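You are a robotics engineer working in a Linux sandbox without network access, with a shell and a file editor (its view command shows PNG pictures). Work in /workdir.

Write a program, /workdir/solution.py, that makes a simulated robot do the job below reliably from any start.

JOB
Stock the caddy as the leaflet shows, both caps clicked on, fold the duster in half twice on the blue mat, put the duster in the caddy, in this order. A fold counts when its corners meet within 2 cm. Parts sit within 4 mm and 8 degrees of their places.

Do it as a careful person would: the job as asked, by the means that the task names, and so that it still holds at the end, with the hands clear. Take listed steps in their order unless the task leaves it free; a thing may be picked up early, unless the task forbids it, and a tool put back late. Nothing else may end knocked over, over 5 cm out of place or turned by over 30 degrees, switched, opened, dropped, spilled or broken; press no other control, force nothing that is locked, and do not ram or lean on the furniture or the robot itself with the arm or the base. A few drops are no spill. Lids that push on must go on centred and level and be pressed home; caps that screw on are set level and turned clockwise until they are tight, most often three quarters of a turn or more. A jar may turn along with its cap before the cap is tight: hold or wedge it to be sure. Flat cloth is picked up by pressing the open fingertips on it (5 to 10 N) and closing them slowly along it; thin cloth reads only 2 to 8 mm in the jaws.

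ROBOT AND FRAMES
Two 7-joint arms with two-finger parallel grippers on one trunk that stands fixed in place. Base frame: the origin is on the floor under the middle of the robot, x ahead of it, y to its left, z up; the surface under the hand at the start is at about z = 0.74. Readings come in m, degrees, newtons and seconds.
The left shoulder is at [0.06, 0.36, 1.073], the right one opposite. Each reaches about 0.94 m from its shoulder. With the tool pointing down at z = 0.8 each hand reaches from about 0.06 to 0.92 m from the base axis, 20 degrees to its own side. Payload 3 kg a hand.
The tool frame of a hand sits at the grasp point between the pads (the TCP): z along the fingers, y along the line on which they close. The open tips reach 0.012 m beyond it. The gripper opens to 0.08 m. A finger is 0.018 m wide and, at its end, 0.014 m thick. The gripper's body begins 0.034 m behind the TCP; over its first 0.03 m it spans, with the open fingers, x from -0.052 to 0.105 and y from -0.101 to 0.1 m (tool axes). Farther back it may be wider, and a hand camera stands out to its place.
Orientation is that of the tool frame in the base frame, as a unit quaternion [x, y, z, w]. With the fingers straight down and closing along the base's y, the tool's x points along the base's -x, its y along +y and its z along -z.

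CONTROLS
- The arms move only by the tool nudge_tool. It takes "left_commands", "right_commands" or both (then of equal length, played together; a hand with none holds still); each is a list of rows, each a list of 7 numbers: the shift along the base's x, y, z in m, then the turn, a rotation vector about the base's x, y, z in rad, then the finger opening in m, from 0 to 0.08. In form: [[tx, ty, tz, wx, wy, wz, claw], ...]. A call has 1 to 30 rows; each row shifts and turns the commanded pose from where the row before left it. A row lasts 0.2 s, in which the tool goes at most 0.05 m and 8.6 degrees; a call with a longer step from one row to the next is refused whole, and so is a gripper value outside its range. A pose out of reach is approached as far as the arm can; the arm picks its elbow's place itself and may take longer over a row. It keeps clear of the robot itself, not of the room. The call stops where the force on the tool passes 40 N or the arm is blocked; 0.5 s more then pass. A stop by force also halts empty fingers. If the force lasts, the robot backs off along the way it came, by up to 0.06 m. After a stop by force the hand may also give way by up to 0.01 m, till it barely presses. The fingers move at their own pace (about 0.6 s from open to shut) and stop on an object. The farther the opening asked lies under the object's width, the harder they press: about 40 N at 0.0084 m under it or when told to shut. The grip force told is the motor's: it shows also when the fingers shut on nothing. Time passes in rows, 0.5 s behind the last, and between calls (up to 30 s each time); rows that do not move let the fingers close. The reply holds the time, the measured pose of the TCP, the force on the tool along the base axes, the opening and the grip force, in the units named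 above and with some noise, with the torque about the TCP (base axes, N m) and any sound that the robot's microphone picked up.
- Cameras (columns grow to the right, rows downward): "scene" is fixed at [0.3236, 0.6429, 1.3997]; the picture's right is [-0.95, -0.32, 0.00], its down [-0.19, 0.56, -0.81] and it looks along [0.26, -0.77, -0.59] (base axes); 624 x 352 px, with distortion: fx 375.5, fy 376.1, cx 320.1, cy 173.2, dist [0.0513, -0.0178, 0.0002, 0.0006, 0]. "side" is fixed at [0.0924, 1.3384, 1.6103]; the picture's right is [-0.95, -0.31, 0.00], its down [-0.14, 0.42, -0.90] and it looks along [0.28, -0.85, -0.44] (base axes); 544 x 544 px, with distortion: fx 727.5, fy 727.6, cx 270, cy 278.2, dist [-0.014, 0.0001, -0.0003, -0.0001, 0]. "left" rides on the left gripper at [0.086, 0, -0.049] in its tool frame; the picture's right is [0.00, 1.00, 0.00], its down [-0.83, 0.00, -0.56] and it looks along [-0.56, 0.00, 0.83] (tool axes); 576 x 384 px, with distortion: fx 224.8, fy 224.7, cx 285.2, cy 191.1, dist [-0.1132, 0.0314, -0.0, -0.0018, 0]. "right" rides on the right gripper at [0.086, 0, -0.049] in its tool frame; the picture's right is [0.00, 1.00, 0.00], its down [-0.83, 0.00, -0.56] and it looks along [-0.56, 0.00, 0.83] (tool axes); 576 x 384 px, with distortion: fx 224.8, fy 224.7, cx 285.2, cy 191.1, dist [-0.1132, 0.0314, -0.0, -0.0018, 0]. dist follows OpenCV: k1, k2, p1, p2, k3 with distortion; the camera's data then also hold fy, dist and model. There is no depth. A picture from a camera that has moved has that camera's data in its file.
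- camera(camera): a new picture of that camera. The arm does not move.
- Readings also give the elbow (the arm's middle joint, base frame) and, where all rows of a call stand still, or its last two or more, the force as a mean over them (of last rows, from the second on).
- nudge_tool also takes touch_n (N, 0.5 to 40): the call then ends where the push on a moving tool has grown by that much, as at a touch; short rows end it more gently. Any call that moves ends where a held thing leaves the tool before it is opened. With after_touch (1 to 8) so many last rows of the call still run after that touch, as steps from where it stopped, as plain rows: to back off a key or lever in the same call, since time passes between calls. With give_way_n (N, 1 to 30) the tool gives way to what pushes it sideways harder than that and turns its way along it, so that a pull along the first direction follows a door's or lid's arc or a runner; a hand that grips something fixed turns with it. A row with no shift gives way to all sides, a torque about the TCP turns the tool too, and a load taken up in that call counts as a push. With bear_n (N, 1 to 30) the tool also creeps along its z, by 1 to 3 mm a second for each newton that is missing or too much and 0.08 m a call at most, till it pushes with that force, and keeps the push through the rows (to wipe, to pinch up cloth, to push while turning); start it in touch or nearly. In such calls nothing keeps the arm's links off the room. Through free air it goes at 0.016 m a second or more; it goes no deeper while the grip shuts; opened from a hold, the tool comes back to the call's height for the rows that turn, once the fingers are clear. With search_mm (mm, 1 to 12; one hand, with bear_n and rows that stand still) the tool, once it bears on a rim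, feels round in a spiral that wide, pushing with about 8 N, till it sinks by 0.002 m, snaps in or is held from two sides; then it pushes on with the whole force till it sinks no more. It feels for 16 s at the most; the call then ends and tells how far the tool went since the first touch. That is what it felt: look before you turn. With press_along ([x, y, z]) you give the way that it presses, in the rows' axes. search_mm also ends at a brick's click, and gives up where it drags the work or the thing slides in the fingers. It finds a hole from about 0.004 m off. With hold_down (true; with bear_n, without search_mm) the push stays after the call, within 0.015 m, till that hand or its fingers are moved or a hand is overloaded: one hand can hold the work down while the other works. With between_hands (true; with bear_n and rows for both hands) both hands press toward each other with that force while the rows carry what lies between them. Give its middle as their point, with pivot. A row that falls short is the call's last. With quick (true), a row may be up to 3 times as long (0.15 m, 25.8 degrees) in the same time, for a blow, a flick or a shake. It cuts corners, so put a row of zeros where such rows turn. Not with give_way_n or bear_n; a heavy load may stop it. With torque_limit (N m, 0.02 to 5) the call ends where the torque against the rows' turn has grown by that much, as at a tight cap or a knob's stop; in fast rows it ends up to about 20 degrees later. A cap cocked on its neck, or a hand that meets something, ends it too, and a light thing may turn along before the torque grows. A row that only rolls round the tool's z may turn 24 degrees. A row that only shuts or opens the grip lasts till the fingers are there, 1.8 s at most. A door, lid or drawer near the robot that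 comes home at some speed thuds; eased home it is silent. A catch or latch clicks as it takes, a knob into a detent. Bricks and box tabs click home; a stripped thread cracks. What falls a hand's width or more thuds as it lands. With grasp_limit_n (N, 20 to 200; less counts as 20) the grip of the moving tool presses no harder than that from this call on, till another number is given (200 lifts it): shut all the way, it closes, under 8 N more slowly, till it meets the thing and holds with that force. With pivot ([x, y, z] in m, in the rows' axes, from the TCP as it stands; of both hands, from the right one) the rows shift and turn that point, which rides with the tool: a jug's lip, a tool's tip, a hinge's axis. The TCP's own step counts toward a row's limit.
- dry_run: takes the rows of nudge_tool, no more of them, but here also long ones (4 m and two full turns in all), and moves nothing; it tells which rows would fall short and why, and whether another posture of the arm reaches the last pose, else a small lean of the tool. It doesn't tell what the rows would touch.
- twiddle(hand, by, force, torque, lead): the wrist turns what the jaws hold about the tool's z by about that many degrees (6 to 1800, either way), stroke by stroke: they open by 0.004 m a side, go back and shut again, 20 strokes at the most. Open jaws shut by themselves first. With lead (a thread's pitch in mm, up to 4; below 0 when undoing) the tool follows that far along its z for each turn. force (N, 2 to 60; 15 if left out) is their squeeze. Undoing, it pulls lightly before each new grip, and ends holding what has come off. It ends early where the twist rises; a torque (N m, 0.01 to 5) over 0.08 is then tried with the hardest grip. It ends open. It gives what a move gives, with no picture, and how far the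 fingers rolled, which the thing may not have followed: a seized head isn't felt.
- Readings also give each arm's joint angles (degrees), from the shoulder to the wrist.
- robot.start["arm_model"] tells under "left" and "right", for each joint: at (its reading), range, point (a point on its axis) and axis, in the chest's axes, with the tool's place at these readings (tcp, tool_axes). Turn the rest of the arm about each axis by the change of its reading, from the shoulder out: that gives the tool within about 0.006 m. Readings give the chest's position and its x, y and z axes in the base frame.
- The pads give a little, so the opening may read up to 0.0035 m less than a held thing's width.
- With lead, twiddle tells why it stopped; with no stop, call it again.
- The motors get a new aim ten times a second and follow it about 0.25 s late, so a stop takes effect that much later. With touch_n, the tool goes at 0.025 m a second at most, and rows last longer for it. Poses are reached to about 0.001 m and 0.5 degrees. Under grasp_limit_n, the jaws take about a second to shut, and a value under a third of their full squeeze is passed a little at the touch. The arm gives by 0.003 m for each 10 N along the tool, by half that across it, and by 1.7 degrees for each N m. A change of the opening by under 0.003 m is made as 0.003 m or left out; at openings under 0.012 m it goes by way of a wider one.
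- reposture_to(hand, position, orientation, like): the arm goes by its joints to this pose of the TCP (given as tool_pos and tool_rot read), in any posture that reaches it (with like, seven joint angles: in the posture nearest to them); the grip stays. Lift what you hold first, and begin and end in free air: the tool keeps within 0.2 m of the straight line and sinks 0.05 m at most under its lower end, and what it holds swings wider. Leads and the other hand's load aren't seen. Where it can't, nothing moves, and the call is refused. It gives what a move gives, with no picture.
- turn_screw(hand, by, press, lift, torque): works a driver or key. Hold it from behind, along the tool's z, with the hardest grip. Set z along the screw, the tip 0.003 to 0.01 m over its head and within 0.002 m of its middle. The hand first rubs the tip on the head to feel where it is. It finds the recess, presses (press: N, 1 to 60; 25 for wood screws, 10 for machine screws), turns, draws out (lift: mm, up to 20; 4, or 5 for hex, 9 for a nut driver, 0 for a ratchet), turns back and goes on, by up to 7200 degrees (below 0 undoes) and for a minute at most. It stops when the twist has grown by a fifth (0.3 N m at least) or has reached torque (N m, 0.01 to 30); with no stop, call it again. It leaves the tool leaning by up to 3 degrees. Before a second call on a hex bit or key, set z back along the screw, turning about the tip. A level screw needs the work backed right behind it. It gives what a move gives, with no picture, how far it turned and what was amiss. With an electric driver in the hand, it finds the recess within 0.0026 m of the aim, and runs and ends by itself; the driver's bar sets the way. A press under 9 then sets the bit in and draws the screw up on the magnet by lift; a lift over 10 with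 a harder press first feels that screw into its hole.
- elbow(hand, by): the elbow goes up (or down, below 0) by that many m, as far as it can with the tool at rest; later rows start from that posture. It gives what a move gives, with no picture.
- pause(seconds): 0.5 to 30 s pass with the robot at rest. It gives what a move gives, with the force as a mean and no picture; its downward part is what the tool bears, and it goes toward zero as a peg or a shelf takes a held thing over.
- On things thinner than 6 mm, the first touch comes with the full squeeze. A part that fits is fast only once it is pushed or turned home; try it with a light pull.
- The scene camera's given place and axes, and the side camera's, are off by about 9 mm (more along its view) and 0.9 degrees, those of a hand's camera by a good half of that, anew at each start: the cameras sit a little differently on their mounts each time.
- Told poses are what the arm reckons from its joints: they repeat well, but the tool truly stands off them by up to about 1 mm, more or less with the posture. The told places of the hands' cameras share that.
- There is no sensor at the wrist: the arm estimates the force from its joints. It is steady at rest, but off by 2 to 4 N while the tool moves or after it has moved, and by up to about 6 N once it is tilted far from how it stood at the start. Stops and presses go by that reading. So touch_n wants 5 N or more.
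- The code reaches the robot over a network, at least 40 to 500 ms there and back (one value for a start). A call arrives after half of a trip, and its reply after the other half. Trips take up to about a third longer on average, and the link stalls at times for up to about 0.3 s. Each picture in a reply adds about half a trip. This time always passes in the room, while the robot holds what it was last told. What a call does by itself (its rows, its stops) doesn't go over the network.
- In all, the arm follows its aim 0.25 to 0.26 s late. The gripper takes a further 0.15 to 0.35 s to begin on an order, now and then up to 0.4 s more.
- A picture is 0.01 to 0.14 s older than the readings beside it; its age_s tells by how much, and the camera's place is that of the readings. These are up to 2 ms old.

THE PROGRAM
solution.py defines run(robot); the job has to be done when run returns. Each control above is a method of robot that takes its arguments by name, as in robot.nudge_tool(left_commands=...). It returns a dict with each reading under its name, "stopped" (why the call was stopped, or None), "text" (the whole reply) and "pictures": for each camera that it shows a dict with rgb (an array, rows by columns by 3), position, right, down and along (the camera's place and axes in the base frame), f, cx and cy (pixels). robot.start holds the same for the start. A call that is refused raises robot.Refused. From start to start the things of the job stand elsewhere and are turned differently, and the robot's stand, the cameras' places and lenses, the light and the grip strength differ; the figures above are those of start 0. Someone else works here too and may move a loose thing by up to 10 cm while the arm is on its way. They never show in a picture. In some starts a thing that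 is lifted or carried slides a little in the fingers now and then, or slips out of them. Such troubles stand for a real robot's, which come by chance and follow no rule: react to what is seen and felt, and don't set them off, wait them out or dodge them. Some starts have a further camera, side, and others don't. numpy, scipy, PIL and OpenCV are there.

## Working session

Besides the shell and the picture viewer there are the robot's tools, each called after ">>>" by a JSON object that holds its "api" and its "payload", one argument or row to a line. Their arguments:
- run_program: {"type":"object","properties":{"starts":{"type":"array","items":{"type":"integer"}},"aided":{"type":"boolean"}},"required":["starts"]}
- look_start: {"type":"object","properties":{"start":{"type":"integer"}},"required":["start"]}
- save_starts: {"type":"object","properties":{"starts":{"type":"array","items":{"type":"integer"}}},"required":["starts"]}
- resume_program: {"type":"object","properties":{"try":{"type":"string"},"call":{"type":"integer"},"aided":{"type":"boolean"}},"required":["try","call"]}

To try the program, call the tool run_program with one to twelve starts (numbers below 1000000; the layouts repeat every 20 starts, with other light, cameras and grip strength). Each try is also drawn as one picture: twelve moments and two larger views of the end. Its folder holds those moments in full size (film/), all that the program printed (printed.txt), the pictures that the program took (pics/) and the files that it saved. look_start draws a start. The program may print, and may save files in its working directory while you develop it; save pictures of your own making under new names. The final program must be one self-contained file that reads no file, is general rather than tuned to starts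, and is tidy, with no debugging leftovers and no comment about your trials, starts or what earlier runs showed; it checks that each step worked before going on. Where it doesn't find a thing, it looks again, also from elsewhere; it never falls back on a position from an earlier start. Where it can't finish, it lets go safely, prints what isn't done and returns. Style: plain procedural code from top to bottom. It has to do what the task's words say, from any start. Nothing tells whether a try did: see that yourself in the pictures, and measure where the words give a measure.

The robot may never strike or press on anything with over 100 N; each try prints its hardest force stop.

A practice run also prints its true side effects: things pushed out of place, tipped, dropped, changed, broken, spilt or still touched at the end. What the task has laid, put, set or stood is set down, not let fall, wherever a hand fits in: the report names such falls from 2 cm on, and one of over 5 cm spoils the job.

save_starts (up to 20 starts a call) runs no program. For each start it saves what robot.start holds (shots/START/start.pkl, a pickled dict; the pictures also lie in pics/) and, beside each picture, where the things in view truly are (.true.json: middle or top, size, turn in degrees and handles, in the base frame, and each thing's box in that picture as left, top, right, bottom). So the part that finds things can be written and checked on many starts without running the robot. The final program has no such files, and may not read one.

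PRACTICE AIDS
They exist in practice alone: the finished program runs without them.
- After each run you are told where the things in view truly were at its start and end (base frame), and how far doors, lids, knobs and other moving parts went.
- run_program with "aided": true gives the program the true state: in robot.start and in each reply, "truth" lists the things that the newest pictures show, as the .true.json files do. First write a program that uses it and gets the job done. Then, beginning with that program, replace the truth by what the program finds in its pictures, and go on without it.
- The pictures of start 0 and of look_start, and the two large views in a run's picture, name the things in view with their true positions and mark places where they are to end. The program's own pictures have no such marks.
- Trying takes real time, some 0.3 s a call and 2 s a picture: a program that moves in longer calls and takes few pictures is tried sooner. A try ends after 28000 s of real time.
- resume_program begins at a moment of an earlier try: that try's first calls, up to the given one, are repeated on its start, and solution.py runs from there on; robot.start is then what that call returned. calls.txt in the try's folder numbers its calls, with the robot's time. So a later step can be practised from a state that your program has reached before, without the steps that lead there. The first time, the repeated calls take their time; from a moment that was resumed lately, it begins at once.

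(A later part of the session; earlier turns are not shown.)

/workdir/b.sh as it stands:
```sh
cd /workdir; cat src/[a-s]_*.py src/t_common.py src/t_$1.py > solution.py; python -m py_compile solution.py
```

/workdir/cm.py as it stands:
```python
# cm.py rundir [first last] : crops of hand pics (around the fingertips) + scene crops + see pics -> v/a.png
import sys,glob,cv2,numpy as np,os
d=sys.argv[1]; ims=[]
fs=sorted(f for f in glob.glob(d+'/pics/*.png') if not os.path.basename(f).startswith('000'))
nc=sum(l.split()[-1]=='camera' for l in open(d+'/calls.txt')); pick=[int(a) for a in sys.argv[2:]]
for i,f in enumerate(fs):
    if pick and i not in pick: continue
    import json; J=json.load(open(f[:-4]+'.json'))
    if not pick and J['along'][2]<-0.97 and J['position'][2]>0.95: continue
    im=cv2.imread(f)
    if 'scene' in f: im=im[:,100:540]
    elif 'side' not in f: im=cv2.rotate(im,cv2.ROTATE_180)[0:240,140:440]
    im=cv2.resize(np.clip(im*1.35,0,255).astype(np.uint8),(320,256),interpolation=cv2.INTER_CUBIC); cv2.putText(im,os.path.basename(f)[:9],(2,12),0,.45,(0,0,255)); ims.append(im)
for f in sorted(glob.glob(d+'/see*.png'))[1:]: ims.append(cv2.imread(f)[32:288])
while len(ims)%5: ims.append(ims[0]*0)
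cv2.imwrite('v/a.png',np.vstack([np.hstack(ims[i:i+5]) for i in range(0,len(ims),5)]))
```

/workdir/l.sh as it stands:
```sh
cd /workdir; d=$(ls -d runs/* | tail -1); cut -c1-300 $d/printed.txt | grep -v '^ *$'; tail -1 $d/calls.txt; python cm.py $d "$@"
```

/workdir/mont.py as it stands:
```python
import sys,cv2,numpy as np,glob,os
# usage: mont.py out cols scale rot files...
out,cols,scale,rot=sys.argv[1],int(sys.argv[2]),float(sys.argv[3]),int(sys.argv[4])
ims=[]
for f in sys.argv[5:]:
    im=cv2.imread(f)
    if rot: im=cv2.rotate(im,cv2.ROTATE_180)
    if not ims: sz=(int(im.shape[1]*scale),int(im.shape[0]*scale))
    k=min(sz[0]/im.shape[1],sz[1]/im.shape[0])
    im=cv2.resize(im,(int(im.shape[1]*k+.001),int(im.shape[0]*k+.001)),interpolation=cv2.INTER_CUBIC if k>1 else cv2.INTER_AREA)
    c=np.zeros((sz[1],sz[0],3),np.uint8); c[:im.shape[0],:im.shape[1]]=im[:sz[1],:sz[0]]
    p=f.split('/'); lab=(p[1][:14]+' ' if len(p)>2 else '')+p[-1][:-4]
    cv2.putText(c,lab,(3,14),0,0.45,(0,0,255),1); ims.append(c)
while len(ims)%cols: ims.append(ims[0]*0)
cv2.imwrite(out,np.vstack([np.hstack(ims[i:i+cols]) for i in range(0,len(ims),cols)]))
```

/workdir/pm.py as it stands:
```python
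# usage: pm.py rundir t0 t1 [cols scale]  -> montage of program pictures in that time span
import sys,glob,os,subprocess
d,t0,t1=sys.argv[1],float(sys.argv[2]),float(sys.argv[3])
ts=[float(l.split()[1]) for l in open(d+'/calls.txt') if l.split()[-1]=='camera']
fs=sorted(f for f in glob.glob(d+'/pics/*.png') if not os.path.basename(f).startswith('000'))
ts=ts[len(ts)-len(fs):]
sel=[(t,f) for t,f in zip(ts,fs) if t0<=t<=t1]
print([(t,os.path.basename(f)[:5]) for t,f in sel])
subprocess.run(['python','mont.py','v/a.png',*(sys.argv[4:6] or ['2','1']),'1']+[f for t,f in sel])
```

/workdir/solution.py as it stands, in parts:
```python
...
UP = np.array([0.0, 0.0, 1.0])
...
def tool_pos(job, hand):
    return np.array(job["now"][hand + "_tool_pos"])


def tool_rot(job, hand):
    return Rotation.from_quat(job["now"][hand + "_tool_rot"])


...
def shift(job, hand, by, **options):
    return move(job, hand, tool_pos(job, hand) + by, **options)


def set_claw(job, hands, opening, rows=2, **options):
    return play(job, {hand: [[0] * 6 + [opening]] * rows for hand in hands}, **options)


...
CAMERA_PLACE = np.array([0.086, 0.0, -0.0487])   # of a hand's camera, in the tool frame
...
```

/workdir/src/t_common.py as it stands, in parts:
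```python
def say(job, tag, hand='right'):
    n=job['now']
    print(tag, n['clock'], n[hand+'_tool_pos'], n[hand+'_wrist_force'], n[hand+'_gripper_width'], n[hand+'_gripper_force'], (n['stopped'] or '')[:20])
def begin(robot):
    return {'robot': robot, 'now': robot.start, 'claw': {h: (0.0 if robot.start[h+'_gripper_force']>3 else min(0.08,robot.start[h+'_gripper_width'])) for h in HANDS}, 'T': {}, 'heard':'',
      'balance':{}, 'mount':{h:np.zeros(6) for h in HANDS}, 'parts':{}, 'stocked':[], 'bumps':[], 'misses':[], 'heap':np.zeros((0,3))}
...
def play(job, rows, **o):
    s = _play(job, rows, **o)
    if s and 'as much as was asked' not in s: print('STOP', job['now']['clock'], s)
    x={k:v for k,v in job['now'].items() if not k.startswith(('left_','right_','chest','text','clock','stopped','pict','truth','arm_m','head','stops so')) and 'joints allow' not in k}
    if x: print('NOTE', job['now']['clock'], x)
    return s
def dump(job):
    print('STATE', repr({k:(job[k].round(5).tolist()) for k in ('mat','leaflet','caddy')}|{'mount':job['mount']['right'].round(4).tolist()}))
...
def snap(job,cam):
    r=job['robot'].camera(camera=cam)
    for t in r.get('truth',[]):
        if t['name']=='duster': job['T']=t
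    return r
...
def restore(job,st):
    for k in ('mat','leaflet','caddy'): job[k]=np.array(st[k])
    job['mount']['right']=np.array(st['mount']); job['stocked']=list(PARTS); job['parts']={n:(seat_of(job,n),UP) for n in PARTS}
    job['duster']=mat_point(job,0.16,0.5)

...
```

```bash
cd /workdir; grep -v '^ *$' runs/031_start70/printed.txt | cut -c1-200 | sed -n 8,32p; for s in 21 32 36 37 62; do echo == $s; grep -E '^(SEE|FOLD|STOP|  took|  scooped|  pinched|FAIL)' runs/031_start$s/printed.txt | sed -E 's/ Q \[\[.*\]\] \[/ [/; s/stopped in row [0-9]+//; s/; the commanded.*//' | awk '!/^SEE/ || $4>0.9 || ($4>0.23 && $4<0.3) || ($4>0.46&&$4<0.54)' | grep -v 'pinched.*\[0.00[0-9]*, 0.00[0-9]*\]' | cut -c1-170; done
```

```text
key cleaner [ 0.7693 -0.3556  0.74  ] 0.86
hover screen spray [46.  0.] [ 0.8091 -0.2452  0.74  ] 0.82
  grip [ 0.8101 -0.2454  0.804 ] 0.0311
  held 0.82 0.82 [ 0.1  0.  -0. ] [ 0.1 -0.  -0. ]
  over 37.0 [  0.6163  -0.4362 -97.0687]
  touch 0.0004  [ 0.6 -0.5  0.4]
  seated screen spray [ 0.3 -0.2  0. ] 0.87
hover spray cap [36.  0.] [ 0.7772 -0.1847  0.74  ] 0.67
  grip [ 0.7773 -0.1848  0.7567] 0.0246
  held 0.93 0.93 [-0.   0.2 -0.4] [-0.2  0.   0. ]
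  over 37.0 [  0.6165  -0.4363 -97.1045]
  touch 0.0016  [ 0.8 -0.4  1.6]
NOTE 88.3 {'heard': 'snap'}
  pressed 0.0002 snap
  seated spray cap [1.3 0.2 0. ] 0.3
NOTE 97.1 {'heard': 'thud'}
  search spray cap [ 0.6901 -0.392   0.74  ] 0.32
  search spray cap [ 0.6898 -0.3912  0.74  ] 0.59
hover spray cap [-48.  10.] [ 0.6903 -0.3922  0.74  ] 0.67
STOP 110.2 stopped in row 8 (right hand): the force on the tool passed its limit at 40 N (the readings are from after the stop); the commanded pose is now the measured one
hover spray cap [ 27. -15.] [ 0.6887 -0.3917  0.74  ] 0.4
  search spray cap [ 0.6902 -0.3919  0.74  ] 0.29
  search spray cap [ 0.6899 -0.3915  0.74  ] 0.61
hover spray cap [ 27. -15.] [ 0.689  -0.3926  0.74  ] 0.42
STOP 134.3 stopped in row 10 (right hand): the force on the tool passed its limit at 52 N (the readings are from after the stop); the commanded pose is now the measured one
== 21
SEE 2 261.1 0.47 0.801 (589 85 61) (676 21 7) (456 -107 1) (548 119 2) [309. 232.  90. 189.] [53]
  pinched 466.5 [0.0, 0.0024]
FOLD1 False
SEE 10 663.3 0.91 0.767 (708 -117 3) (462 -112 1) (443 153 5) (706 156 1) [231. 276. 266. 276.] []
SEE 12 754.1 0.99 0.754 (431 -113 14) (701 -110 1) (690 161 9) (431 148 1) [272. 277. 273. 273.] []
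STOP 783.1  (right hand): the force on the tool passed its limit at 40 N (the readings are from after the stop)
SEE 14 870.7 0.98 0.748 (432 -112 1) (422 159 2) (693 165 1) (701 -103 4) [273. 267. 270. 276.] []
SEE 15 915.3 0.49 0.755 (479 -117 2) (477 156 7) (484 156 4) (488 -115 7) [138. 273. 135. 277.] [7, 9]
FOLD1 True
  scooped 0.0068
SEE 16 953.2 0.26 0.777 (479 152 20) (475 151 5) (484 153 5) (488 131 21) [138. 133. 134. 145.] [4, 5, 9, 22, 23, 22]
SEE 17 1020.7 0.26 0.756 (479 154 16) (475 152 5) (483 155 4) (477 135 12) [139. 134. 138. 145.] [4, 4, 8, 19, 17, 20]
FOLD2
SEE 18 1023.2 0.26 0.756 (479 154 16) (475 152 5) (483 155 4) (477 135 12) [139. 134. 138. 145.] [4, 4, 8, 19, 17, 20]
SEE 21 1203.0 0.96 0.75 (431 134 8) (436 -124 3) (704 -129 7) (693 142 5) [274. 268. 265. 269.] []
SEE 22 1257.4 0.49 0.76 (482 154 20) (480 -108 9) (484 -121 1) (486 152 13) [137. 272. 138. 278.] [13, 4]
FOLD1 True
  scooped 0.0036
SEE 23 1296.7 0.24 0.775 (482 150 19) (485 73 22) (501 52 21) (485 150 11) [137. 130. 139. 124.] [77, 99, 26, 3, 77, 99]
SEE 24 1365.5 0.26 0.761 (479 155 8) (479 155 18) (481 156 19) (481 154 1) [136. 143. 142. 133.] [0, 2, 2, 2, 2, 2]
FOLD2
  took 0.0028
SEE 25 1407.6 0.25 0.77 (480 -324 12) (485 -324 23) (479 -338 18) (482 -325 5) [132. 138. 139. 135.] [5, 14, 15, 2, 3, 13]
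== 32
  pinched 245.9 [0.0, 0.0018]
SEE 4 335.2 0.94 0.766 (447 -103 24) (705 -118 1) (710 154 1) (463 153 1) [274. 270. 249. 275.] []
SEE 5 368.2 0.96 0.755 (438 -113 15) (704 -115 1) (704 158 1) (451 154 1) [273. 273. 259. 273.] []
SEE 6 409.4 0.51 0.759 (485 -111 19) (488 -108 13) (498 164 10) (476 151 8) [135. 278. 139. 280.] [4, 25]
FOLD1 True
  scooped 0.0035
SEE 7 446.4 0.27 0.77 (481 158 5) (487 137 11) (497 162 8) (475 149 7) [136. 136. 142. 145.] [21, 16, 26, 10, 16, 25]
SEE 8 503.8 0.27 0.76 (484 160 1) (481 140 7) (503 164 6) (475 150 4) [135. 135. 149. 144.] [20, 19, 32, 13, 11, 31]
FOLD2
SEE 9 505.5 0.27 0.76 (484 160 1) (481 140 7) (503 164 6) (475 150 4) [135. 135. 149. 144.] [20, 19, 32, 13, 11, 31]
  pinched 585.7 [0.0, 0.0021]
STOP 595.8  (left hand): the held thing left the tool
  pinched 595.8 [0.0, 0.0021]
SEE 11 633.1 0.48 0.771 (562 116 23) (565 166 4) (660 19 8) (479 -89 10) [244. 288. 164. 184.] [50]
SEE 13 732.6 0.96 0.754 (714 -125 11) (732 135 1) (461 160 1) (456 -109 1) [273. 268. 274. 265.] []
SEE 14 756.4 0.96 0.754 (714 -125 11) (732 136 1) (461 160 1) (456 -109 1) [273. 268. 273. 265.] []
SEE 15 800.5 0.5 0.758 (490 -121 2) (486 152 5) (479 152 5) (503 -118 3) [132. 274. 140. 274.] [7, 13]
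FOLD1 True
  scooped 0.0035
SEE 16 832.7 0.27 0.769 (485 124 29) (487 152 6) (479 149 6) (491 144 25) [140. 135. 134. 136.] [28, 25, 8, 20, 8, 13]
SEE 17 882.5 0.26 0.756 (480 152 13) (487 162 2) (481 160 2) (484 163 9) [137. 137. 140. 139.] [12, 8, 6, 11, 3, 4]
FOLD2
  took 0.0021
SEE 18 922.8 0.27 0.763 (463 -326 14) (489 -306 6) (485 -305 7) (489 -305 17) [132. 135. 160. 146.] [32, 30, 4, 33, 1, 4]
== 36
SEE 2 229.7 0.29 0.798 (580 -92 1) (490 -145 12) (460 -118 1) (518 54 1) [162. 140.  90. 208.] [40]
SEE 3 286.0 0.27 0.796 (589 -104 1) (510 -148 10) (492 -120 1) (495 80 1) [141. 142.  97. 223.] [90, 98, 33]
SEE 5 399.2 0.92 0.761 (445 98 21) (443 -158 1) (710 -164 12) (706 104 4) [274. 270. 259. 268.] []
SEE 6 436.1 0.93 0.754 (441 107 7) (443 -158 1) (711 -164 12) (706 103 4) [274. 269. 260. 271.] []
SEE 7 484.8 0.5 0.762 (481 107 2) (487 -159 1) (516 -165 1) (492 97 1) [132. 273. 137. 279.] [29, 14]
FOLD1 True
  scooped 0.0042
SEE 8 519.0 0.26 0.771 (481 113 5) (484 99 31) (508 88 31) (490 103 1) [138. 144. 137. 143.] [14, 36, 26, 13, 7, 23]
SEE 9 572.3 0.27 0.761 (479 117 6) (481 109 13) (501 96 21) (484 107 1) [139. 142. 137. 144.] [8, 30, 23, 11, 3, 20]
FOLD2
SEE 10 574.3 0.27 0.761 (479 117 6) (481 109 13) (501 96 21) (484 107 1) [138. 142. 138. 145.] [8, 30, 23, 11, 3, 20]
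STOP 594.4  (left hand): the held thing left the tool
  pinched 596.4 [0.0, 0.0023]
  pinched 671.5 [0.0021, 0.0]
  pinched 735.8 [0.0, 0.0023]
SEE 14 811.5 0.96 0.757 (431 105 5) (698 102 17) (709 -155 1) (441 -160 13) [274. 263. 270. 276.] []
  pinched 833.4 [0.0021, 0.0]
SEE 16 920.9 0.96 0.754 (700 108 1) (432 107 1) (434 -159 14) (698 -162 1) [275. 273. 266. 270.] []
SEE 17 965.6 0.5 0.76 (488 112 3) (481 108 7) (488 -162 20) (486 -162 8) [136. 276. 135. 275.] [8, 2]
FOLD1 True
  scooped 0.0042
SEE 18 1006.1 0.26 0.781 (488 111 3) (480 106 7) (515 26 41) (501 19 28) [136. 136. 136. 140.] [9, 89, 87, 92, 89, 15]
SEE 19 1058.7 0.26 0.765 (486 114 3) (479 109 1) (481 115 1) (537 19 9) [138. 138. 138. 142.] [8, 5, 6]
FOLD2
  took 0.0022
SEE 20 1102.7 0.26 0.764 (500 -361 6) (496 -362 5) (495 -360 6) (483 -389 6) [126. 135. 158. 149.] [4, 5, 2, 32, 29, 31]
== 37
SEE 3 297.5 0.47 0.777 (650 91 1) (613 -70 1) (449 -37 1) (505 157 1) [155. 190. 197. 203.] []
  pinched 373.9 [0.0, 0.0]
STOP 382.4  (right hand): the held thing left the tool
  pinched 438.3 [0.002, 0.0]
STOP 499.1  (right hand): the held thing left the tool
  pinched 499.1 [0.0017, 0.0]
STOP 507.0  (right hand): the held thing left the tool
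  pinched 569.2 [0.0027, 0.0]
SEE 8 627.1 0.94 0.769 (445 -103 1) (445 165 9) (709 165 1) (682 -86 29) [258. 269. 278. 275.] []
SEE 9 676.7 0.96 0.755 (436 -103 1) (439 168 6) (708 165 1) (704 -103 15) [265. 268. 272. 273.] []
SEE 10 728.5 0.5 0.754 (479 -113 3) (477 159 8) (483 162 2) (484 -115 2) [133. 272. 141. 278.] [6, 5]
FOLD1 True
  scooped 0.0035
SEE 11 763.0 0.26 0.772 (478 153 22) (476 155 6) (483 160 1) (489 129 32) [141. 136. 135. 144.] [2, 8, 8, 26, 29, 31]
SEE 12 825.9 0.27 0.761 (479 161 14) (477 161 5) (483 164 1) (479 144 21) [138. 136. 140. 142.] [2, 5, 6, 17, 17, 20]
FOLD2
SEE 13 828.0 0.27 0.761 (479 161 14) (477 161 5) (483 164 1) (479 144 21) [138. 136. 139. 142.] [2, 5, 6, 17, 17, 20]
STOP 851.0  (left hand): the arm was blocked (arm near the other arm)
  pinched 851.0 [0.0, 0.002]
STOP 853.3  (left hand): the arm was blocked (arm near the other arm)
STOP 854.2  (left hand): the arm was blocked (arm near the other arm)
STOP 855.5  (left hand): the arm was blocked (arm near the other arm)
  pinched 856.9 [0.0, 0.002]
STOP 857.7  (left hand): the arm was blocked (arm near the other arm)
STOP 858.9  (left hand): the arm was blocked (arm near the other arm)
STOP 859.8  (left hand): the arm was blocked (arm near the other arm)
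  pinched 863.1 [0.0, 0.0018]
SEE 14 879.0 0.26 0.759 (480 159 16) (477 160 6) (482 162 1) (485 141 19) [133. 134. 140. 143.] [3, 3, 5, 18, 20, 21]
  pinched 1073.3 [0.0018, 0.0]
STOP 1175.2  (right hand): the held thing left the tool
  pinched 1176.8 [0.0, 0.0026]
SEE 21 1274.2 0.96 0.753 (716 -88 6) (688 182 1) (429 159 13) (451 -108 11) [270. 271. 269. 271.] []
SEE 22 1321.9 0.5 0.773 (483 -116 1) (505 153 16) (487 158 33) (482 -110 14) [132. 271. 138. 282.] [18, 6]
FOLD1 True
  scooped 0.0049
SEE 23 1358.0 0.25 0.777 (491 137 37) (506 145 16) (483 150 32) (487 146 32) [137. 138. 139. 136.] [17, 15, 23, 9, 19, 5]
SEE 24 1421.9 0.27 0.758 (485 153 14) (500 144 3) (480 160 3) (484 158 7) [138. 136. 141. 139.] [17, 8, 25, 5, 21, 4]
FOLD2
  took 0.002
SEE 25 1467.5 0.26 0.762 (486 -317 16) (506 -323 7) (489 -305 9) (493 -306 13) [138. 139. 143. 140.] [20, 12, 24, 13, 21, 4]
== 62
STOP 327.2  (right hand): the held thing left the tool
  pinched 327.2 [0.0019, 0.0]
SEE 5 412.0 0.98 0.752 (809 145 1) (793 -120 6) (526 -109 11) (540 159 1) [271. 273. 273. 273.] []
SEE 6 457.1 0.5 0.755 (584 160 7) (588 -113 7) (579 -116 13) (577 156 6) [136. 275. 137. 282.] [9, 8]
FOLD1 True
  scooped 0.0065
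SEE 7 494.0 0.26 0.787 (584 159 5) (591 125 32) (580 154 11) (577 154 4) [138. 139. 137. 145.] [34, 6, 31, 8, 32, 3]
SEE 8 544.6 0.27 0.755 (584 161 4) (578 138 11) (581 158 10) (577 156 4) [139. 137. 139. 144.] [23, 4, 20, 8, 18, 4]
FOLD2
SEE 9 546.3 0.27 0.755 (584 161 4) (578 138 11) (581 158 10) (577 156 4) [138. 137. 139. 144.] [23, 4, 20, 8, 18, 4]
  pinched 621.4 [0.0, 0.0022]
SEE 12 716.3 0.97 0.752 (793 -121 11) (764 112 1) (536 162 2) (529 -103 12) [273. 268. 269. 277.] []
  pinched 740.2 [0.0, 0.002]
SEE 14 850.0 0.92 0.755 (804 -108 10) (756 123 1) (544 154 1) (534 -110 7) [262. 272. 252. 272.] []
STOP 1205.8  (left hand): the held thing left the tool
  pinched 1207.6 [0.0, 0.0]
SEE 22 1342.0 0.96 0.758 (787 -129 1) (528 -95 18) (532 156 12) (804 130 1) [272. 267. 268. 276.] []
SEE 24 1445.4 0.97 0.751 (534 -116 4) (790 -95 1) (804 156 1) (530 154 5) [269. 269. 275. 273.] []
SEE 25 1484.9 0.5 0.757 (578 -117 7) (597 -101 5) (584 161 6) (575 156 7) [137. 276. 140. 279.] [24, 10]
FOLD1 True
  scooped 0.0031
SEE 26 1517.4 0.26 0.769 (576 82 14) (600 76 19) (584 160 5) (575 152 5) [139. 134. 140. 138.] [24, 78, 85, 70, 80, 12]
SEE 27 1566.3 0.26 0.761 (582 177 5) (595 155 7) (587 169 2) (578 162 3) [140. 137. 138. 145.] [25, 9, 16, 15, 18, 11]
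FOLD2
  took 0.0027
```

```bash
cd /workdir
ls runs/031_start70/pics | grep png | tr '\n' ' '; python pm.py runs/031_start70 78 96 2 1.2; cp v/a.png v/b.png
python - <<'E'
import cv2,glob,numpy as np
ims=[]
for s in (21,32,36,37,62):
    f=sorted(glob.glob(f'runs/031_start{s}/pics/*right.png'))
    im=cv2.rotate(cv2.imread(f[-1]),cv2.ROTATE_180)
    y=((im[...,0].astype(int)*1.5<im[...,1])&(im[...,2]>im[...,1])&(im[...,2]<1.4*im[...,1])).astype(np.uint8)
    n,l,st,c=cv2.connectedComponentsWithStats(y); k=1+st[1:,4].argmax()
    ims.append(cv2.resize(cv2.getRectSubPix(im,(240,240),tuple(c[k])),(480,480),interpolation=cv2.INTER_CUBIC))
ims.append(ims[0]*0)
cv2.imwrite('v/a.png',np.vstack([np.hstack(ims[:3]),np.hstack(ims[3:])]))
E
```

```text
000_left.png 000_right.png 000_scene.png 000_side.png 003_left.png 005_right.png 009_right.png 011_right.png 014_right.png 017_right.png 020_right.png 022_right.png 025_right.png 028_right.png 035_right.png 041_right.png 044_right.png 050_right.png 059_right.png 062_right.png 064_right.png 067_right.png 071_right.png 075_right.png 077_right.png 080_right.png 084_right.png 086_right.png 089_right.png 092_right.png 094_right.png 097_right.png 100_right.png 104_right.png 107_right.png 110_right.png 113_right.png 120_right.png 124_right.png [(80.0, '050_r'), (93.1, '059_r')]
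```

View /workdir/v/b.png

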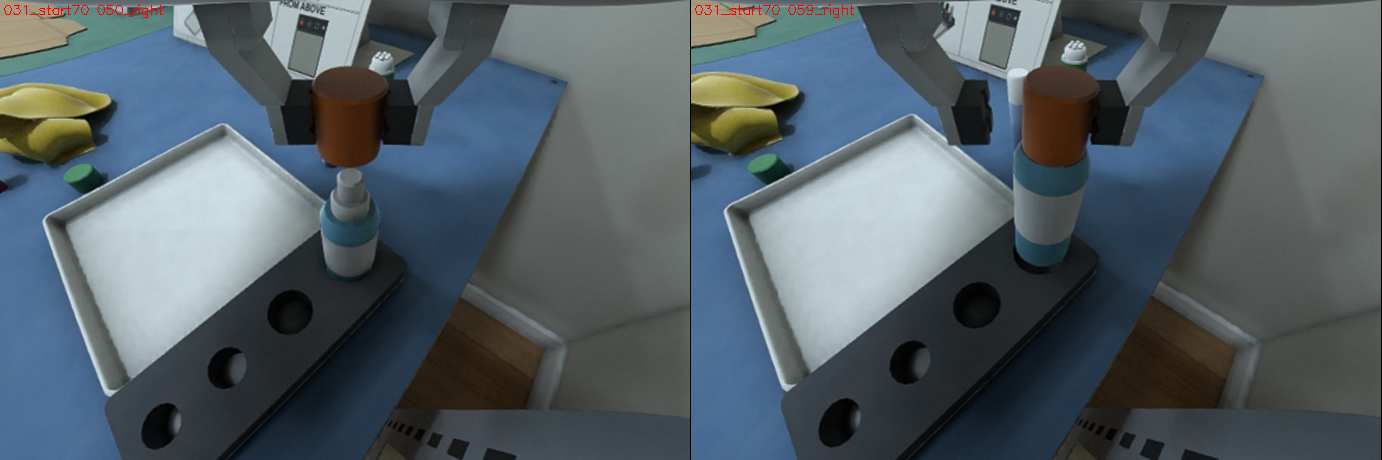

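View /workdir/v/a.png

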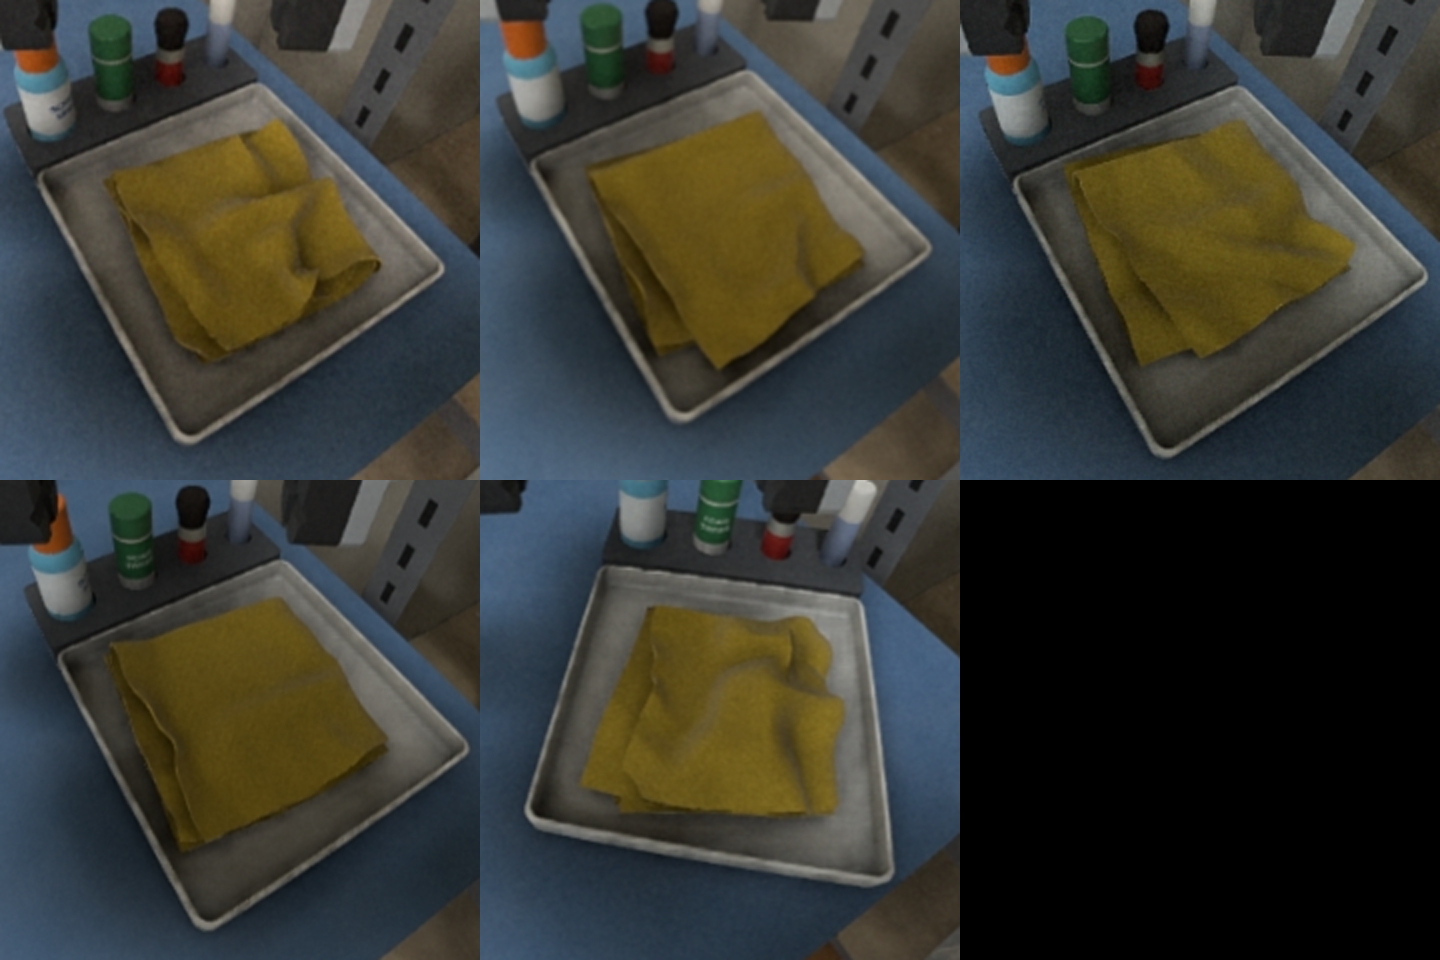

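```bash
cd /workdir && cat > rs.py <<'E'
# rs.py try t [state_try] : registers the last nudge call at or before time t as a resume point (src/t_points.py)
import sys,re,os
d,t=sys.argv[1],float(sys.argv[2]); sd=sys.argv[3] if len(sys.argv)>3 else d
c=[l.split() for l in open(f'runs/{d}/calls.txt')]
c=[x for x in c if x[-1] in('nudge_tool','reposture_to') and float(x[1])<=t][-1]
st=[l for l in open(f'runs/{sd}/printed.txt') if l.startswith('STATE')][0][6:].strip()
if not os.path.exists('src/t_points.py'): open('src/t_points.py','w').write('POINTS={}\n')
open('src/t_points.py','a').write(f'POINTS[{c[1]}]={st} # {d} call {c[0]}\n')
print(d,'call',c[0],'t',c[1])
E
python rs.py 031_start36 436.1; python rs.py 031_start32 368.2; python rs.py 031_start62 457.1
cat >> src/t_common.py <<'E'
def resumed(robot):
    job=begin(robot); job['t0']=min(POINTS,key=lambda t:abs(t-robot.start['clock'])); restore(job,POINTS[job['t0']]); dump(job)
    job['duster']=(tool_pos(job,'right')+tool_rot(job,'right').apply(CAMERA_PLACE))[:2]
    return job
E
echo 'cd /workdir; cat src/[a-s]_*.py src/t_points.py src/t_common.py src/t_$1.py > solution.py; python -m py_compile solution.py' > b.sh
awk '$2>78 && $2<94' runs/031_start70/calls.txt
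cat > src/t_x.py <<'E'

def run(robot):
    job=begin(robot); job['claw']['right']=0
    say(job,'start')
    for w in (0.037,0.043,0.049,0.055):
        set_claw(job,['right'],w,rows=3); say(job,w); snap(job,'right')
    shift(job,'right',0.04*UP,step=0.02); snap(job,'right')
    print(' '*2500)
E
sh b.sh x
```

```text
031_start36 call 188 t 436.1
031_start32 call 172 t 368.2
031_start62 call 206 t 457.1
37 79.6 s nudge_tool
38 80.0 s camera
39 82.2 s nudge_tool
40 85.6 s nudge_tool
41 88.3 s nudge_tool
42 90.9 s nudge_tool
43 92.7 s nudge_tool
44 93.1 s camera
```

>>> {"api": "resume_program", "payload": {
  "try": "031_start70",
  "call": 41,
  "aided": true
}}

```text
start 70: the program ran to its end; ended at 102 s after 10 calls; force stops 0; side effects: none; picture: runs/032_start70/film.png
truly, at the start (base frame, m): screen spray middle [0.81, -0.245, 0.788], turned 131.0 degrees; swab tube middle [0.861, -0.35, 0.775], turned -165.0 degrees; dusting brush middle [0.53, -0.099, 0.777], turned -66.0 degrees; key cleaner middle [0.77, -0.356, 0.78], turned -123.0 degrees; spray cap middle [0.778, -0.184, 0.753], turned -50.0 degrees; tube cap middle [0.596, -0.17, 0.748], turned 161.0 degrees; duster middle [0.604, -0.04, 0.76], its own corners [[0.568, -0.051, 0.741], [0.624, -0.114, 0.741], [0.566, -0.116, 0.792], [0.665, 0.081, 0.742]], 25% lying open; blue mat top [0.797, -0.157, 0.74], turned -90.0 degrees; caddy top [0.632, -0.313, 0.744], turned 173.0 degrees; caddy middle [0.629, -0.345, 0.752], turned 173.0 degrees; postal box lid flap middle [0.652, 0.3, 0.741], turned to 0.0 degrees (shut 90.0, open 0.0); postal box right lid wing middle [0.54, 0.394, 0.741], turned to 0.0 degrees (shut 90.0, open 0.0); postal box lid middle [0.652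, 0.397, 0.741], turned to 0.0 degrees (shut 90.0, open 0.0); keyboard middle [0.34, -0.708, 1.044], turned -180.0 degrees; postal box left lid wing middle [0.764, 0.394, 0.741], turned to 0.0 degrees (shut 90.0, open 0.0); postal box right back ear middle [0.53, 0.5, 0.741], turned to 0.0 degrees (shut 90.0, open 0.0)
truly, at the end (base frame, m): screen spray middle [0.682, -0.444, 0.792], turned 123.0 degrees; swab tube middle [0.861, -0.35, 0.775], turned -165.0 degrees; dusting brush middle [0.53, -0.099, 0.777], turned -66.0 degrees; key cleaner middle [0.77, -0.356, 0.78], turned -123.0 degrees; spray cap middle [0.682, -0.444, 0.831], turned -47.0 degrees; tube cap middle [0.596, -0.17, 0.748], turned 161.0 degrees; duster middle [0.604, -0.04, 0.76], its own corners [[0.568, -0.051, 0.741], [0.624, -0.114, 0.741], [0.566, -0.116, 0.792], [0.665, 0.081, 0.742]], 25% lying open; blue mat top [0.797, -0.157, 0.74], turned -90.0 degrees; caddy top [0.632, -0.313, 0.744], turned 173.0 degrees; caddy middle [0.629, -0.345, 0.752], turned 173.0 degrees; postal box right lid wing middle [0.54, 0.394, 0.741], turned to 0.0 degrees (shut 90.0, open 0.0); postal box right back ear middle [0.53, 0.5, 0.741], turned to 0.0 degrees (shut 90.0, open 0.0); postal box lid flap middle [0.652, 0.3, 0.741], turned to 0.0 degrees (shut 90.0, open 0.0)
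truly, parts that move: postal box lid flap turns from 90 (shut) to 0 (open) degrees: 0 at the start, 0 to 0 on the way, 0 at the end; postal box right lid wing turns from 90 (shut) to 0 (open) degrees: 0 at the start, 0 to 0 on the way, 0 at the end; postal box lid turns from 90 (shut) to 0 (open) degrees: 0 at the start, 0 to 0 on the way, 0 at the end; postal box left lid wing turns from 90 (shut) to 0 (open) degrees: 0 at the start, 0 to 0 on the way, 0 at the end; postal box right back ear turns from 90 (shut) to 0 (open) degrees: 0 at the start, 0 to 0 on the way, 0 at the end; tool box lid turns from 0 (shut) to 105 (open) degrees: -0 at the start, -0 to -0 on the way, -0 at the end
```

```bash
cd /workdir && sh l.sh
```

```text
start 88.3 [0.684, -0.4451, 0.8344] [-2.6, 0.2, 22.2] 0.0245 25.2 
0.037 91.1 [0.684, -0.4451, 0.8344] [0.7, -0.3, 0.5] 0.0375 0.0 
0.043 93.7 [0.6839, -0.4451, 0.8342] [0.6, -0.1, 0.1] 0.0424 0.1 
0.049 96.3 [0.6839, -0.4451, 0.8339] [0.7, -0.2, 0.1] 0.0494 0.1 
0.055 98.9 [0.6837, -0.4454, 0.8337] [0.8, -0.2, 0.3] 0.0554 0.0 
51 101.5 s camera
```

View /workdir/v/a.png

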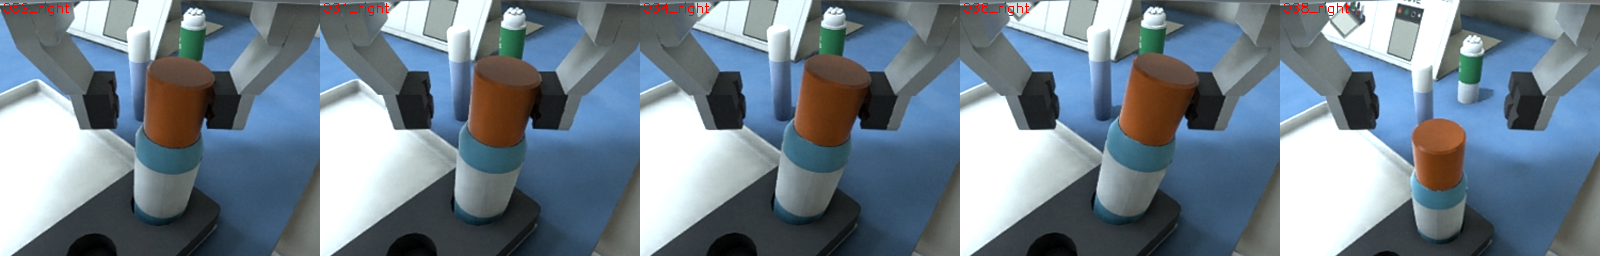

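```bash
cd /workdir && cat > src/t_x.py <<'E'

def run(robot):
    job=begin(robot); job['claw']['right']=0
    say(job,'start'); p=tool_pos(job,'right')
    set_claw(job,['right'],0.037,rows=3); say(job,0); snap(job,'right')
    shift(job,'right',0.03*UP,step=0.02); snap(job,'right')
    set_claw(job,['right'],0.0)
    shift(job,'right',-0.02*UP,step=0.002,touch_n=26); say(job,'pressed'); snap(job,'right')
    shift(job,'right',0.04*UP,step=0.02,claw=0.04); snap(job,'right')
    print(' '*2500)
E
sh b.sh x
```

```text
(no output)
```

>>> {"api": "resume_program", "payload": {
  "try": "031_start70",
  "call": 40,
  "aided": true
}}

```text
start 70: the program ran to its end; ended at 98 s after 9 calls; force stops 0; side effects: ck cap is still touched; picture: runs/033_start70/film.png
truly, at the start (base frame, m): screen spray middle [0.81, -0.245, 0.788], turned 131.0 degrees; swab tube middle [0.861, -0.35, 0.775], turned -165.0 degrees; dusting brush middle [0.53, -0.099, 0.777], turned -66.0 degrees; key cleaner middle [0.77, -0.356, 0.78], turned -123.0 degrees; spray cap middle [0.778, -0.184, 0.753], turned -50.0 degrees; tube cap middle [0.596, -0.17, 0.748], turned 161.0 degrees; duster middle [0.604, -0.04, 0.76], its own corners [[0.568, -0.051, 0.741], [0.624, -0.114, 0.741], [0.566, -0.116, 0.792], [0.665, 0.081, 0.742]], 25% lying open; blue mat top [0.797, -0.157, 0.74], turned -90.0 degrees; caddy top [0.632, -0.313, 0.744], turned 173.0 degrees; caddy middle [0.629, -0.345, 0.752], turned 173.0 degrees; postal box lid flap middle [0.652, 0.3, 0.741], turned to 0.0 degrees (shut 90.0, open 0.0); postal box right lid wing middle [0.54, 0.394, 0.741], turned to 0.0 degrees (shut 90.0, open 0.0); postal box lid middle [0.652, 0.397, 0.741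], turned to 0.0 degrees (shut 90.0, open 0.0); keyboard middle [0.34, -0.708, 1.044], turned -180.0 degrees; postal box left lid wing middle [0.764, 0.394, 0.741], turned to 0.0 degrees (shut 90.0, open 0.0); postal box right back ear middle [0.53, 0.5, 0.741], turned to 0.0 degrees (shut 90.0, open 0.0)
truly, at the end (base frame, m): screen spray middle [0.683, -0.444, 0.792], turned 122.0 degrees; swab tube middle [0.861, -0.35, 0.775], turned -165.0 degrees; dusting brush middle [0.53, -0.099, 0.777], turned -66.0 degrees; key cleaner middle [0.77, -0.356, 0.78], turned -123.0 degrees; spray cap middle [0.687, -0.45, 0.883], turned -48.0 degrees; tube cap middle [0.596, -0.17, 0.748], turned 161.0 degrees; duster middle [0.604, -0.04, 0.76], its own corners [[0.568, -0.051, 0.741], [0.624, -0.114, 0.741], [0.566, -0.116, 0.792], [0.665, 0.081, 0.742]], 25% lying open; blue mat top [0.797, -0.157, 0.74], turned -90.0 degrees; caddy top [0.632, -0.313, 0.744], turned 173.0 degrees; caddy middle [0.629, -0.345, 0.752], turned 173.0 degrees; postal box right lid wing middle [0.54, 0.394, 0.741], turned to 0.0 degrees (shut 90.0, open 0.0); postal box right back ear middle [0.53, 0.5, 0.741], turned to 0.0 degrees (shut 90.0, open 0.0); postal box lid flap middle [0.652, 0.3, 0.741], turned to 0.0 degrees (shut 90.0, open 0.0)
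truly, parts that move: postal box lid flap turns from 90 (shut) to 0 (open) degrees: 0 at the start, 0 to 0 on the way, 0 at the end; postal box right lid wing turns from 90 (shut) to 0 (open) degrees: 0 at the start, 0 to 0 on the way, 0 at the end; postal box lid turns from 90 (shut) to 0 (open) degrees: 0 at the start, 0 to 0 on the way, 0 at the end; postal box left lid wing turns from 90 (shut) to 0 (open) degrees: 0 at the start, 0 to 0 on the way, 0 at the end; postal box right back ear turns from 90 (shut) to 0 (open) degrees: 0 at the start, 0 to 0 on the way, 0 at the end; tool box lid turns from 0 (shut) to 105 (open) degrees: -0 at the start, -0 to -0 on the way, -0 at the end
```

```bash
cd /workdir && sh l.sh
```

```text
start 85.6 [0.683, -0.4452, 0.8357] [0.8, 0.4, 1.9] 0.0245 25.2 stopped in row 12 (r
0 87.5 [0.682, -0.4451, 0.8358] [1.3, 0.6, 0.8] 0.0375 0.0 
pressed 95.0 [0.6824, -0.4455, 0.8457] [0.7, -0.1, 0.4] 0.0245 25.1 
49 97.6 s camera
```

View /workdir/v/a.png

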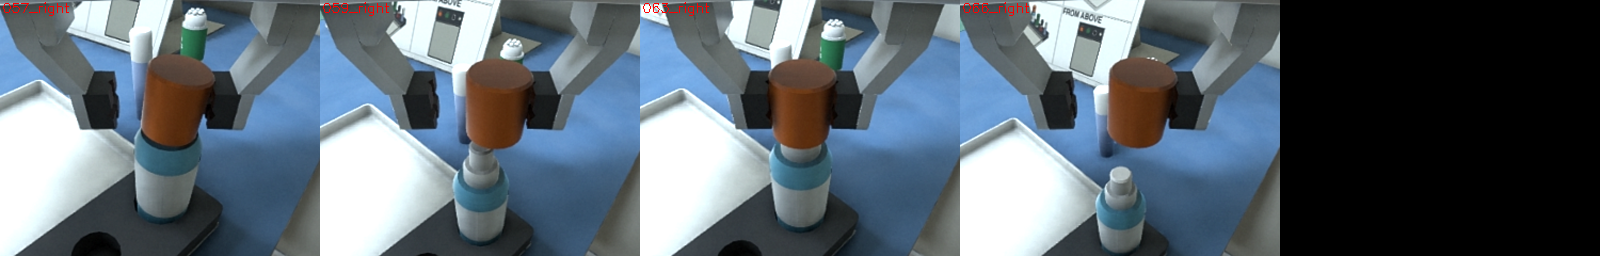

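```bash
cd /workdir && awk '$2>62 && $2<80' runs/031_start70/calls.txt; cat > src/t_x.py <<'E'

def run(robot):
    job=begin(robot)
    say(job,'start')
    for ws in ([.028,.0225],[.028,.021],[.028,.024,.019],[.028,.024,0],[0]):
        play(job,{'right':[[0]*6+[w] for w in ws]},grasp_limit_n=24); say(job,ws)
        set_claw(job,['right'],0.043,rows=2); snap(job,'right')
    print(' '*2500)
E
sh b.sh x
```

```text
29 63.4 s nudge_tool
30 65.3 s nudge_tool
31 65.7 s camera
32 69.4 s nudge_tool
33 69.8 s camera
34 72.9 s nudge_tool
35 74.6 s nudge_tool
36 76.5 s nudge_tool
37 79.6 s nudge_tool
```

>>> {"api": "resume_program", "payload": {
  "try": "031_start70",
  "call": 34,
  "aided": true
}}

```text
start 70: the program ran to its end; ended at 95 s after 15 calls; force stops 0; side effects: ck cap is still touched; picture: runs/034_start70/film.png
truly, at the start (base frame, m): screen spray middle [0.81, -0.245, 0.788], turned 131.0 degrees; swab tube middle [0.861, -0.35, 0.775], turned -165.0 degrees; dusting brush middle [0.53, -0.099, 0.777], turned -66.0 degrees; key cleaner middle [0.77, -0.356, 0.78], turned -123.0 degrees; spray cap middle [0.778, -0.184, 0.753], turned -50.0 degrees; tube cap middle [0.596, -0.17, 0.748], turned 161.0 degrees; duster middle [0.604, -0.04, 0.76], its own corners [[0.568, -0.051, 0.741], [0.624, -0.114, 0.741], [0.566, -0.116, 0.792], [0.665, 0.081, 0.742]], 25% lying open; blue mat top [0.797, -0.157, 0.74], turned -90.0 degrees; caddy top [0.632, -0.313, 0.744], turned 173.0 degrees; caddy middle [0.629, -0.345, 0.752], turned 173.0 degrees; postal box lid flap middle [0.652, 0.3, 0.741], turned to 0.0 degrees (shut 90.0, open 0.0); postal box right lid wing middle [0.54, 0.394, 0.741], turned to 0.0 degrees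 (shut 90.0, open 0.0); postal box lid middle [0.652, 0.397, 0.741], turned to 0.0 degrees (shut 90.0, open 0.0); keyboard middle [0.34, -0.708, 1.044], turned -180.0 degrees; postal box left lid wing middle [0.764, 0.394, 0.741], turned to 0.0 degrees (shut 90.0, open 0.0); postal box right back ear middle [0.53, 0.5, 0.741], turned to 0.0 degrees (shut 90.0, open 0.0)
truly, at the end (base frame, m): screen spray middle [0.683, -0.444, 0.792], turned 122.0 degrees; swab tube middle [0.861, -0.35, 0.775], turned -165.0 degrees; dusting brush middle [0.53, -0.099, 0.777], turned -66.0 degrees; key cleaner middle [0.77, -0.356, 0.78], turned -123.0 degrees; spray cap middle [0.773, -0.177, 0.753], turned -49.0 degrees; tube cap middle [0.596, -0.17, 0.748], turned 161.0 degrees; duster middle [0.604, -0.04, 0.76], its own corners [[0.568, -0.051, 0.741], [0.624, -0.114, 0.741], [0.566, -0.116, 0.792], [0.665, 0.081, 0.742]], 25% lying open; blue mat top [0.797, -0.157, 0.74], turned -90.0 degrees; caddy top [0.632, -0.313, 0.744], turned 173.0 degrees; caddy leaflet middle [0.965, -0.08, 0.873], turned -90.0 degrees; caddy middle [0.629, -0.345, 0.752], turned 173.0 degrees; postal box right lid wing middle [0.54, 0.394, 0.741], turned to 0.0 degrees (shut 90.0, open 0.0); postal box right back ear middle [0.53, 0.5, 0.741], turned to 0.0 degrees (shut 90.0, open 0.0); postal box lid flap middle [0.652, 0.3, 0.741], turned to 0.0 degrees (shut 90.0, open 0.0)
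truly, parts that move: postal box lid flap turns from 90 (shut) to 0 (open) degrees: 0 at the start, 0 to 0 on the way, 0 at the end; postal box right lid wing turns from 90 (shut) to 0 (open) degrees: 0 at the start, 0 to 0 on the way, 0 at the end; postal box lid turns from 90 (shut) to 0 (open) degrees: 0 at the start, 0 to 0 on the way, 0 at the end; postal box left lid wing turns from 90 (shut) to 0 (open) degrees: 0 at the start, 0 to 0 on the way, 0 at the end; postal box right back ear turns from 90 (shut) to 0 (open) degrees: 0 at the start, 0 to 0 on the way, 0 at the end; tool box lid turns from 0 (shut) to 105 (open) degrees: -0 at the start, -0 to -0 on the way, -0 at the end
```

```bash
cd /workdir && sh l.sh
```

```text
start 72.9 [0.7774, -0.1848, 0.7567] [0.3, 0.0, 0.5] 0.0441 0.0 
[0.028, 0.0225] 74.6 [0.7774, -0.1848, 0.7568] [0.6, 0.0, 0.5] 0.0249 6.8 
[0.028, 0.021] 78.8 [0.7774, -0.1848, 0.7568] [0.5, 0.0, 0.5] 0.0246 10.4 
[0.028, 0.024, 0.019] 83.6 [0.7774, -0.1847, 0.7567] [0.5, 0.1, 0.6] 0.0246 15.8 
[0.028, 0.024, 0] 87.8 [0.7774, -0.1846, 0.7567] [0.5, 0.1, 0.6] 0.0245 24.8 
[0] 92.2 [0.7773, -0.1846, 0.7567] [0.3, 0.1, 0.4] 0.0245 25.5 
49 94.3 s camera
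```

View /workdir/v/a.png

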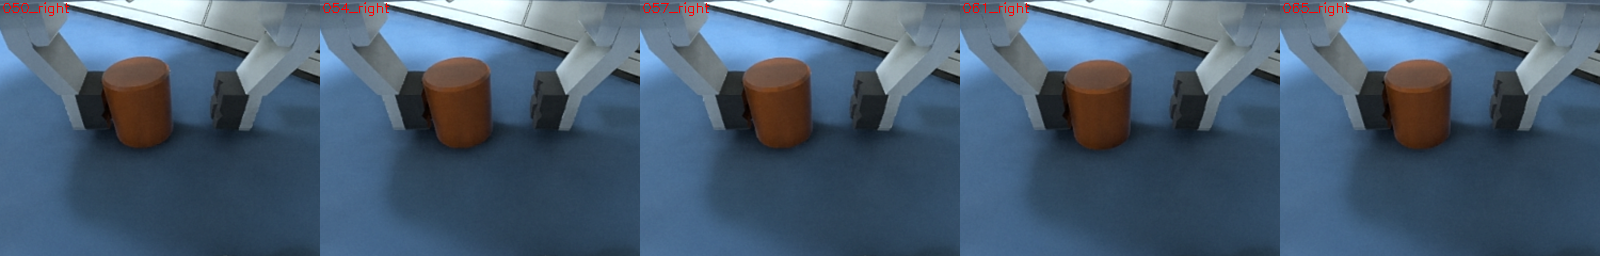

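```bash
cd /workdir
for s in 21 32 36 37 62; do echo == $s; grep -E '^  C' runs/031_start$s/printed.txt | grep -E '1[56][0-9]\]\]$'; done; grep -h STATE runs/031_*/printed.txt | cut -c1-130
```

```text
== 21
  C 588.7 (454 -113 39) (435 -116 13) (423 154 14) (433 153 40) [[438, -95, 160]]
  C 896.7 (441 -113 25) (434 153 23) (442 152 24) (449 -111 26) [[439, -95, 160]]
  C 1238.5 (420 157 28) (425 -102 26) (448 -115 23) (429 152 29) [[439, -93, 160]]
== 32
  C 393.5 (425 -106 27) (434 -103 27) (454 162 41) (411 145 37) [[438, -95, 160]]
  C 784.4 (458 -116 34) (447 150 27) (434 151 26) (408 -107 50) [[439, -91, 160]]
== 36
  C 467.5 (433 110 24) (449 -159 24) (460 -167 32) (465 94 28) [[441, -145, 159]]
  C 946.9 (438 109 26) (425 104 26) (423 -163 32) (431 -159 27) [[442, -146, 160]]
== 37
  C 711.0 (448 -109 24) (420 155 26) (446 160 25) (462 -109 29) [[439, -94, 159]]
  C 1304.5 (448 -115 23) (438 155 29) (426 165 31) (421 -110 31) [[440, -95, 160]]
== 62
  C 440.7 (535 155 26) (543 -108 23) (522 -116 30) (535 154 25) [[539, -96, 160]]
  C 1468.5 (533 -116 23) (537 -100 34) (532 151 24) (520 153 24) [[538, -95, 160]]
STATE {'mat': [0.3996, -0.5164, 0.13333], 'leaflet': [0.82671, -0.04538, -7.46667], 'caddy': [0.66514, -0.38503, 0.18313], 'mount'
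STATE {'mat': [0.3988, -0.5152, 0.0], 'leaflet': [0.84747, -0.1882, -2.93333], 'caddy': [0.6666, -0.38523, 0.06448], 'mount': [3.1
STATE {'mat': [0.4012, -0.5668, 0.0], 'leaflet': [0.8682, -0.3038, 1.6], 'caddy': [0.66623, -0.43673, -0.09877], 'mount': [2.2221,
STATE {'mat': [0.4008, -0.5164, 0.26667], 'leaflet': [0.86503, -0.24936, 2.46667], 'caddy': [0.66547, -0.38545, 0.13964], 'mount':
STATE {'mat': [0.4988, -0.5164, 0.0], 'leaflet': [0.9083, -0.0524, -9.1], 'caddy': [0.72464, -0.42785, -40.12002], 'mount': [1.752
```

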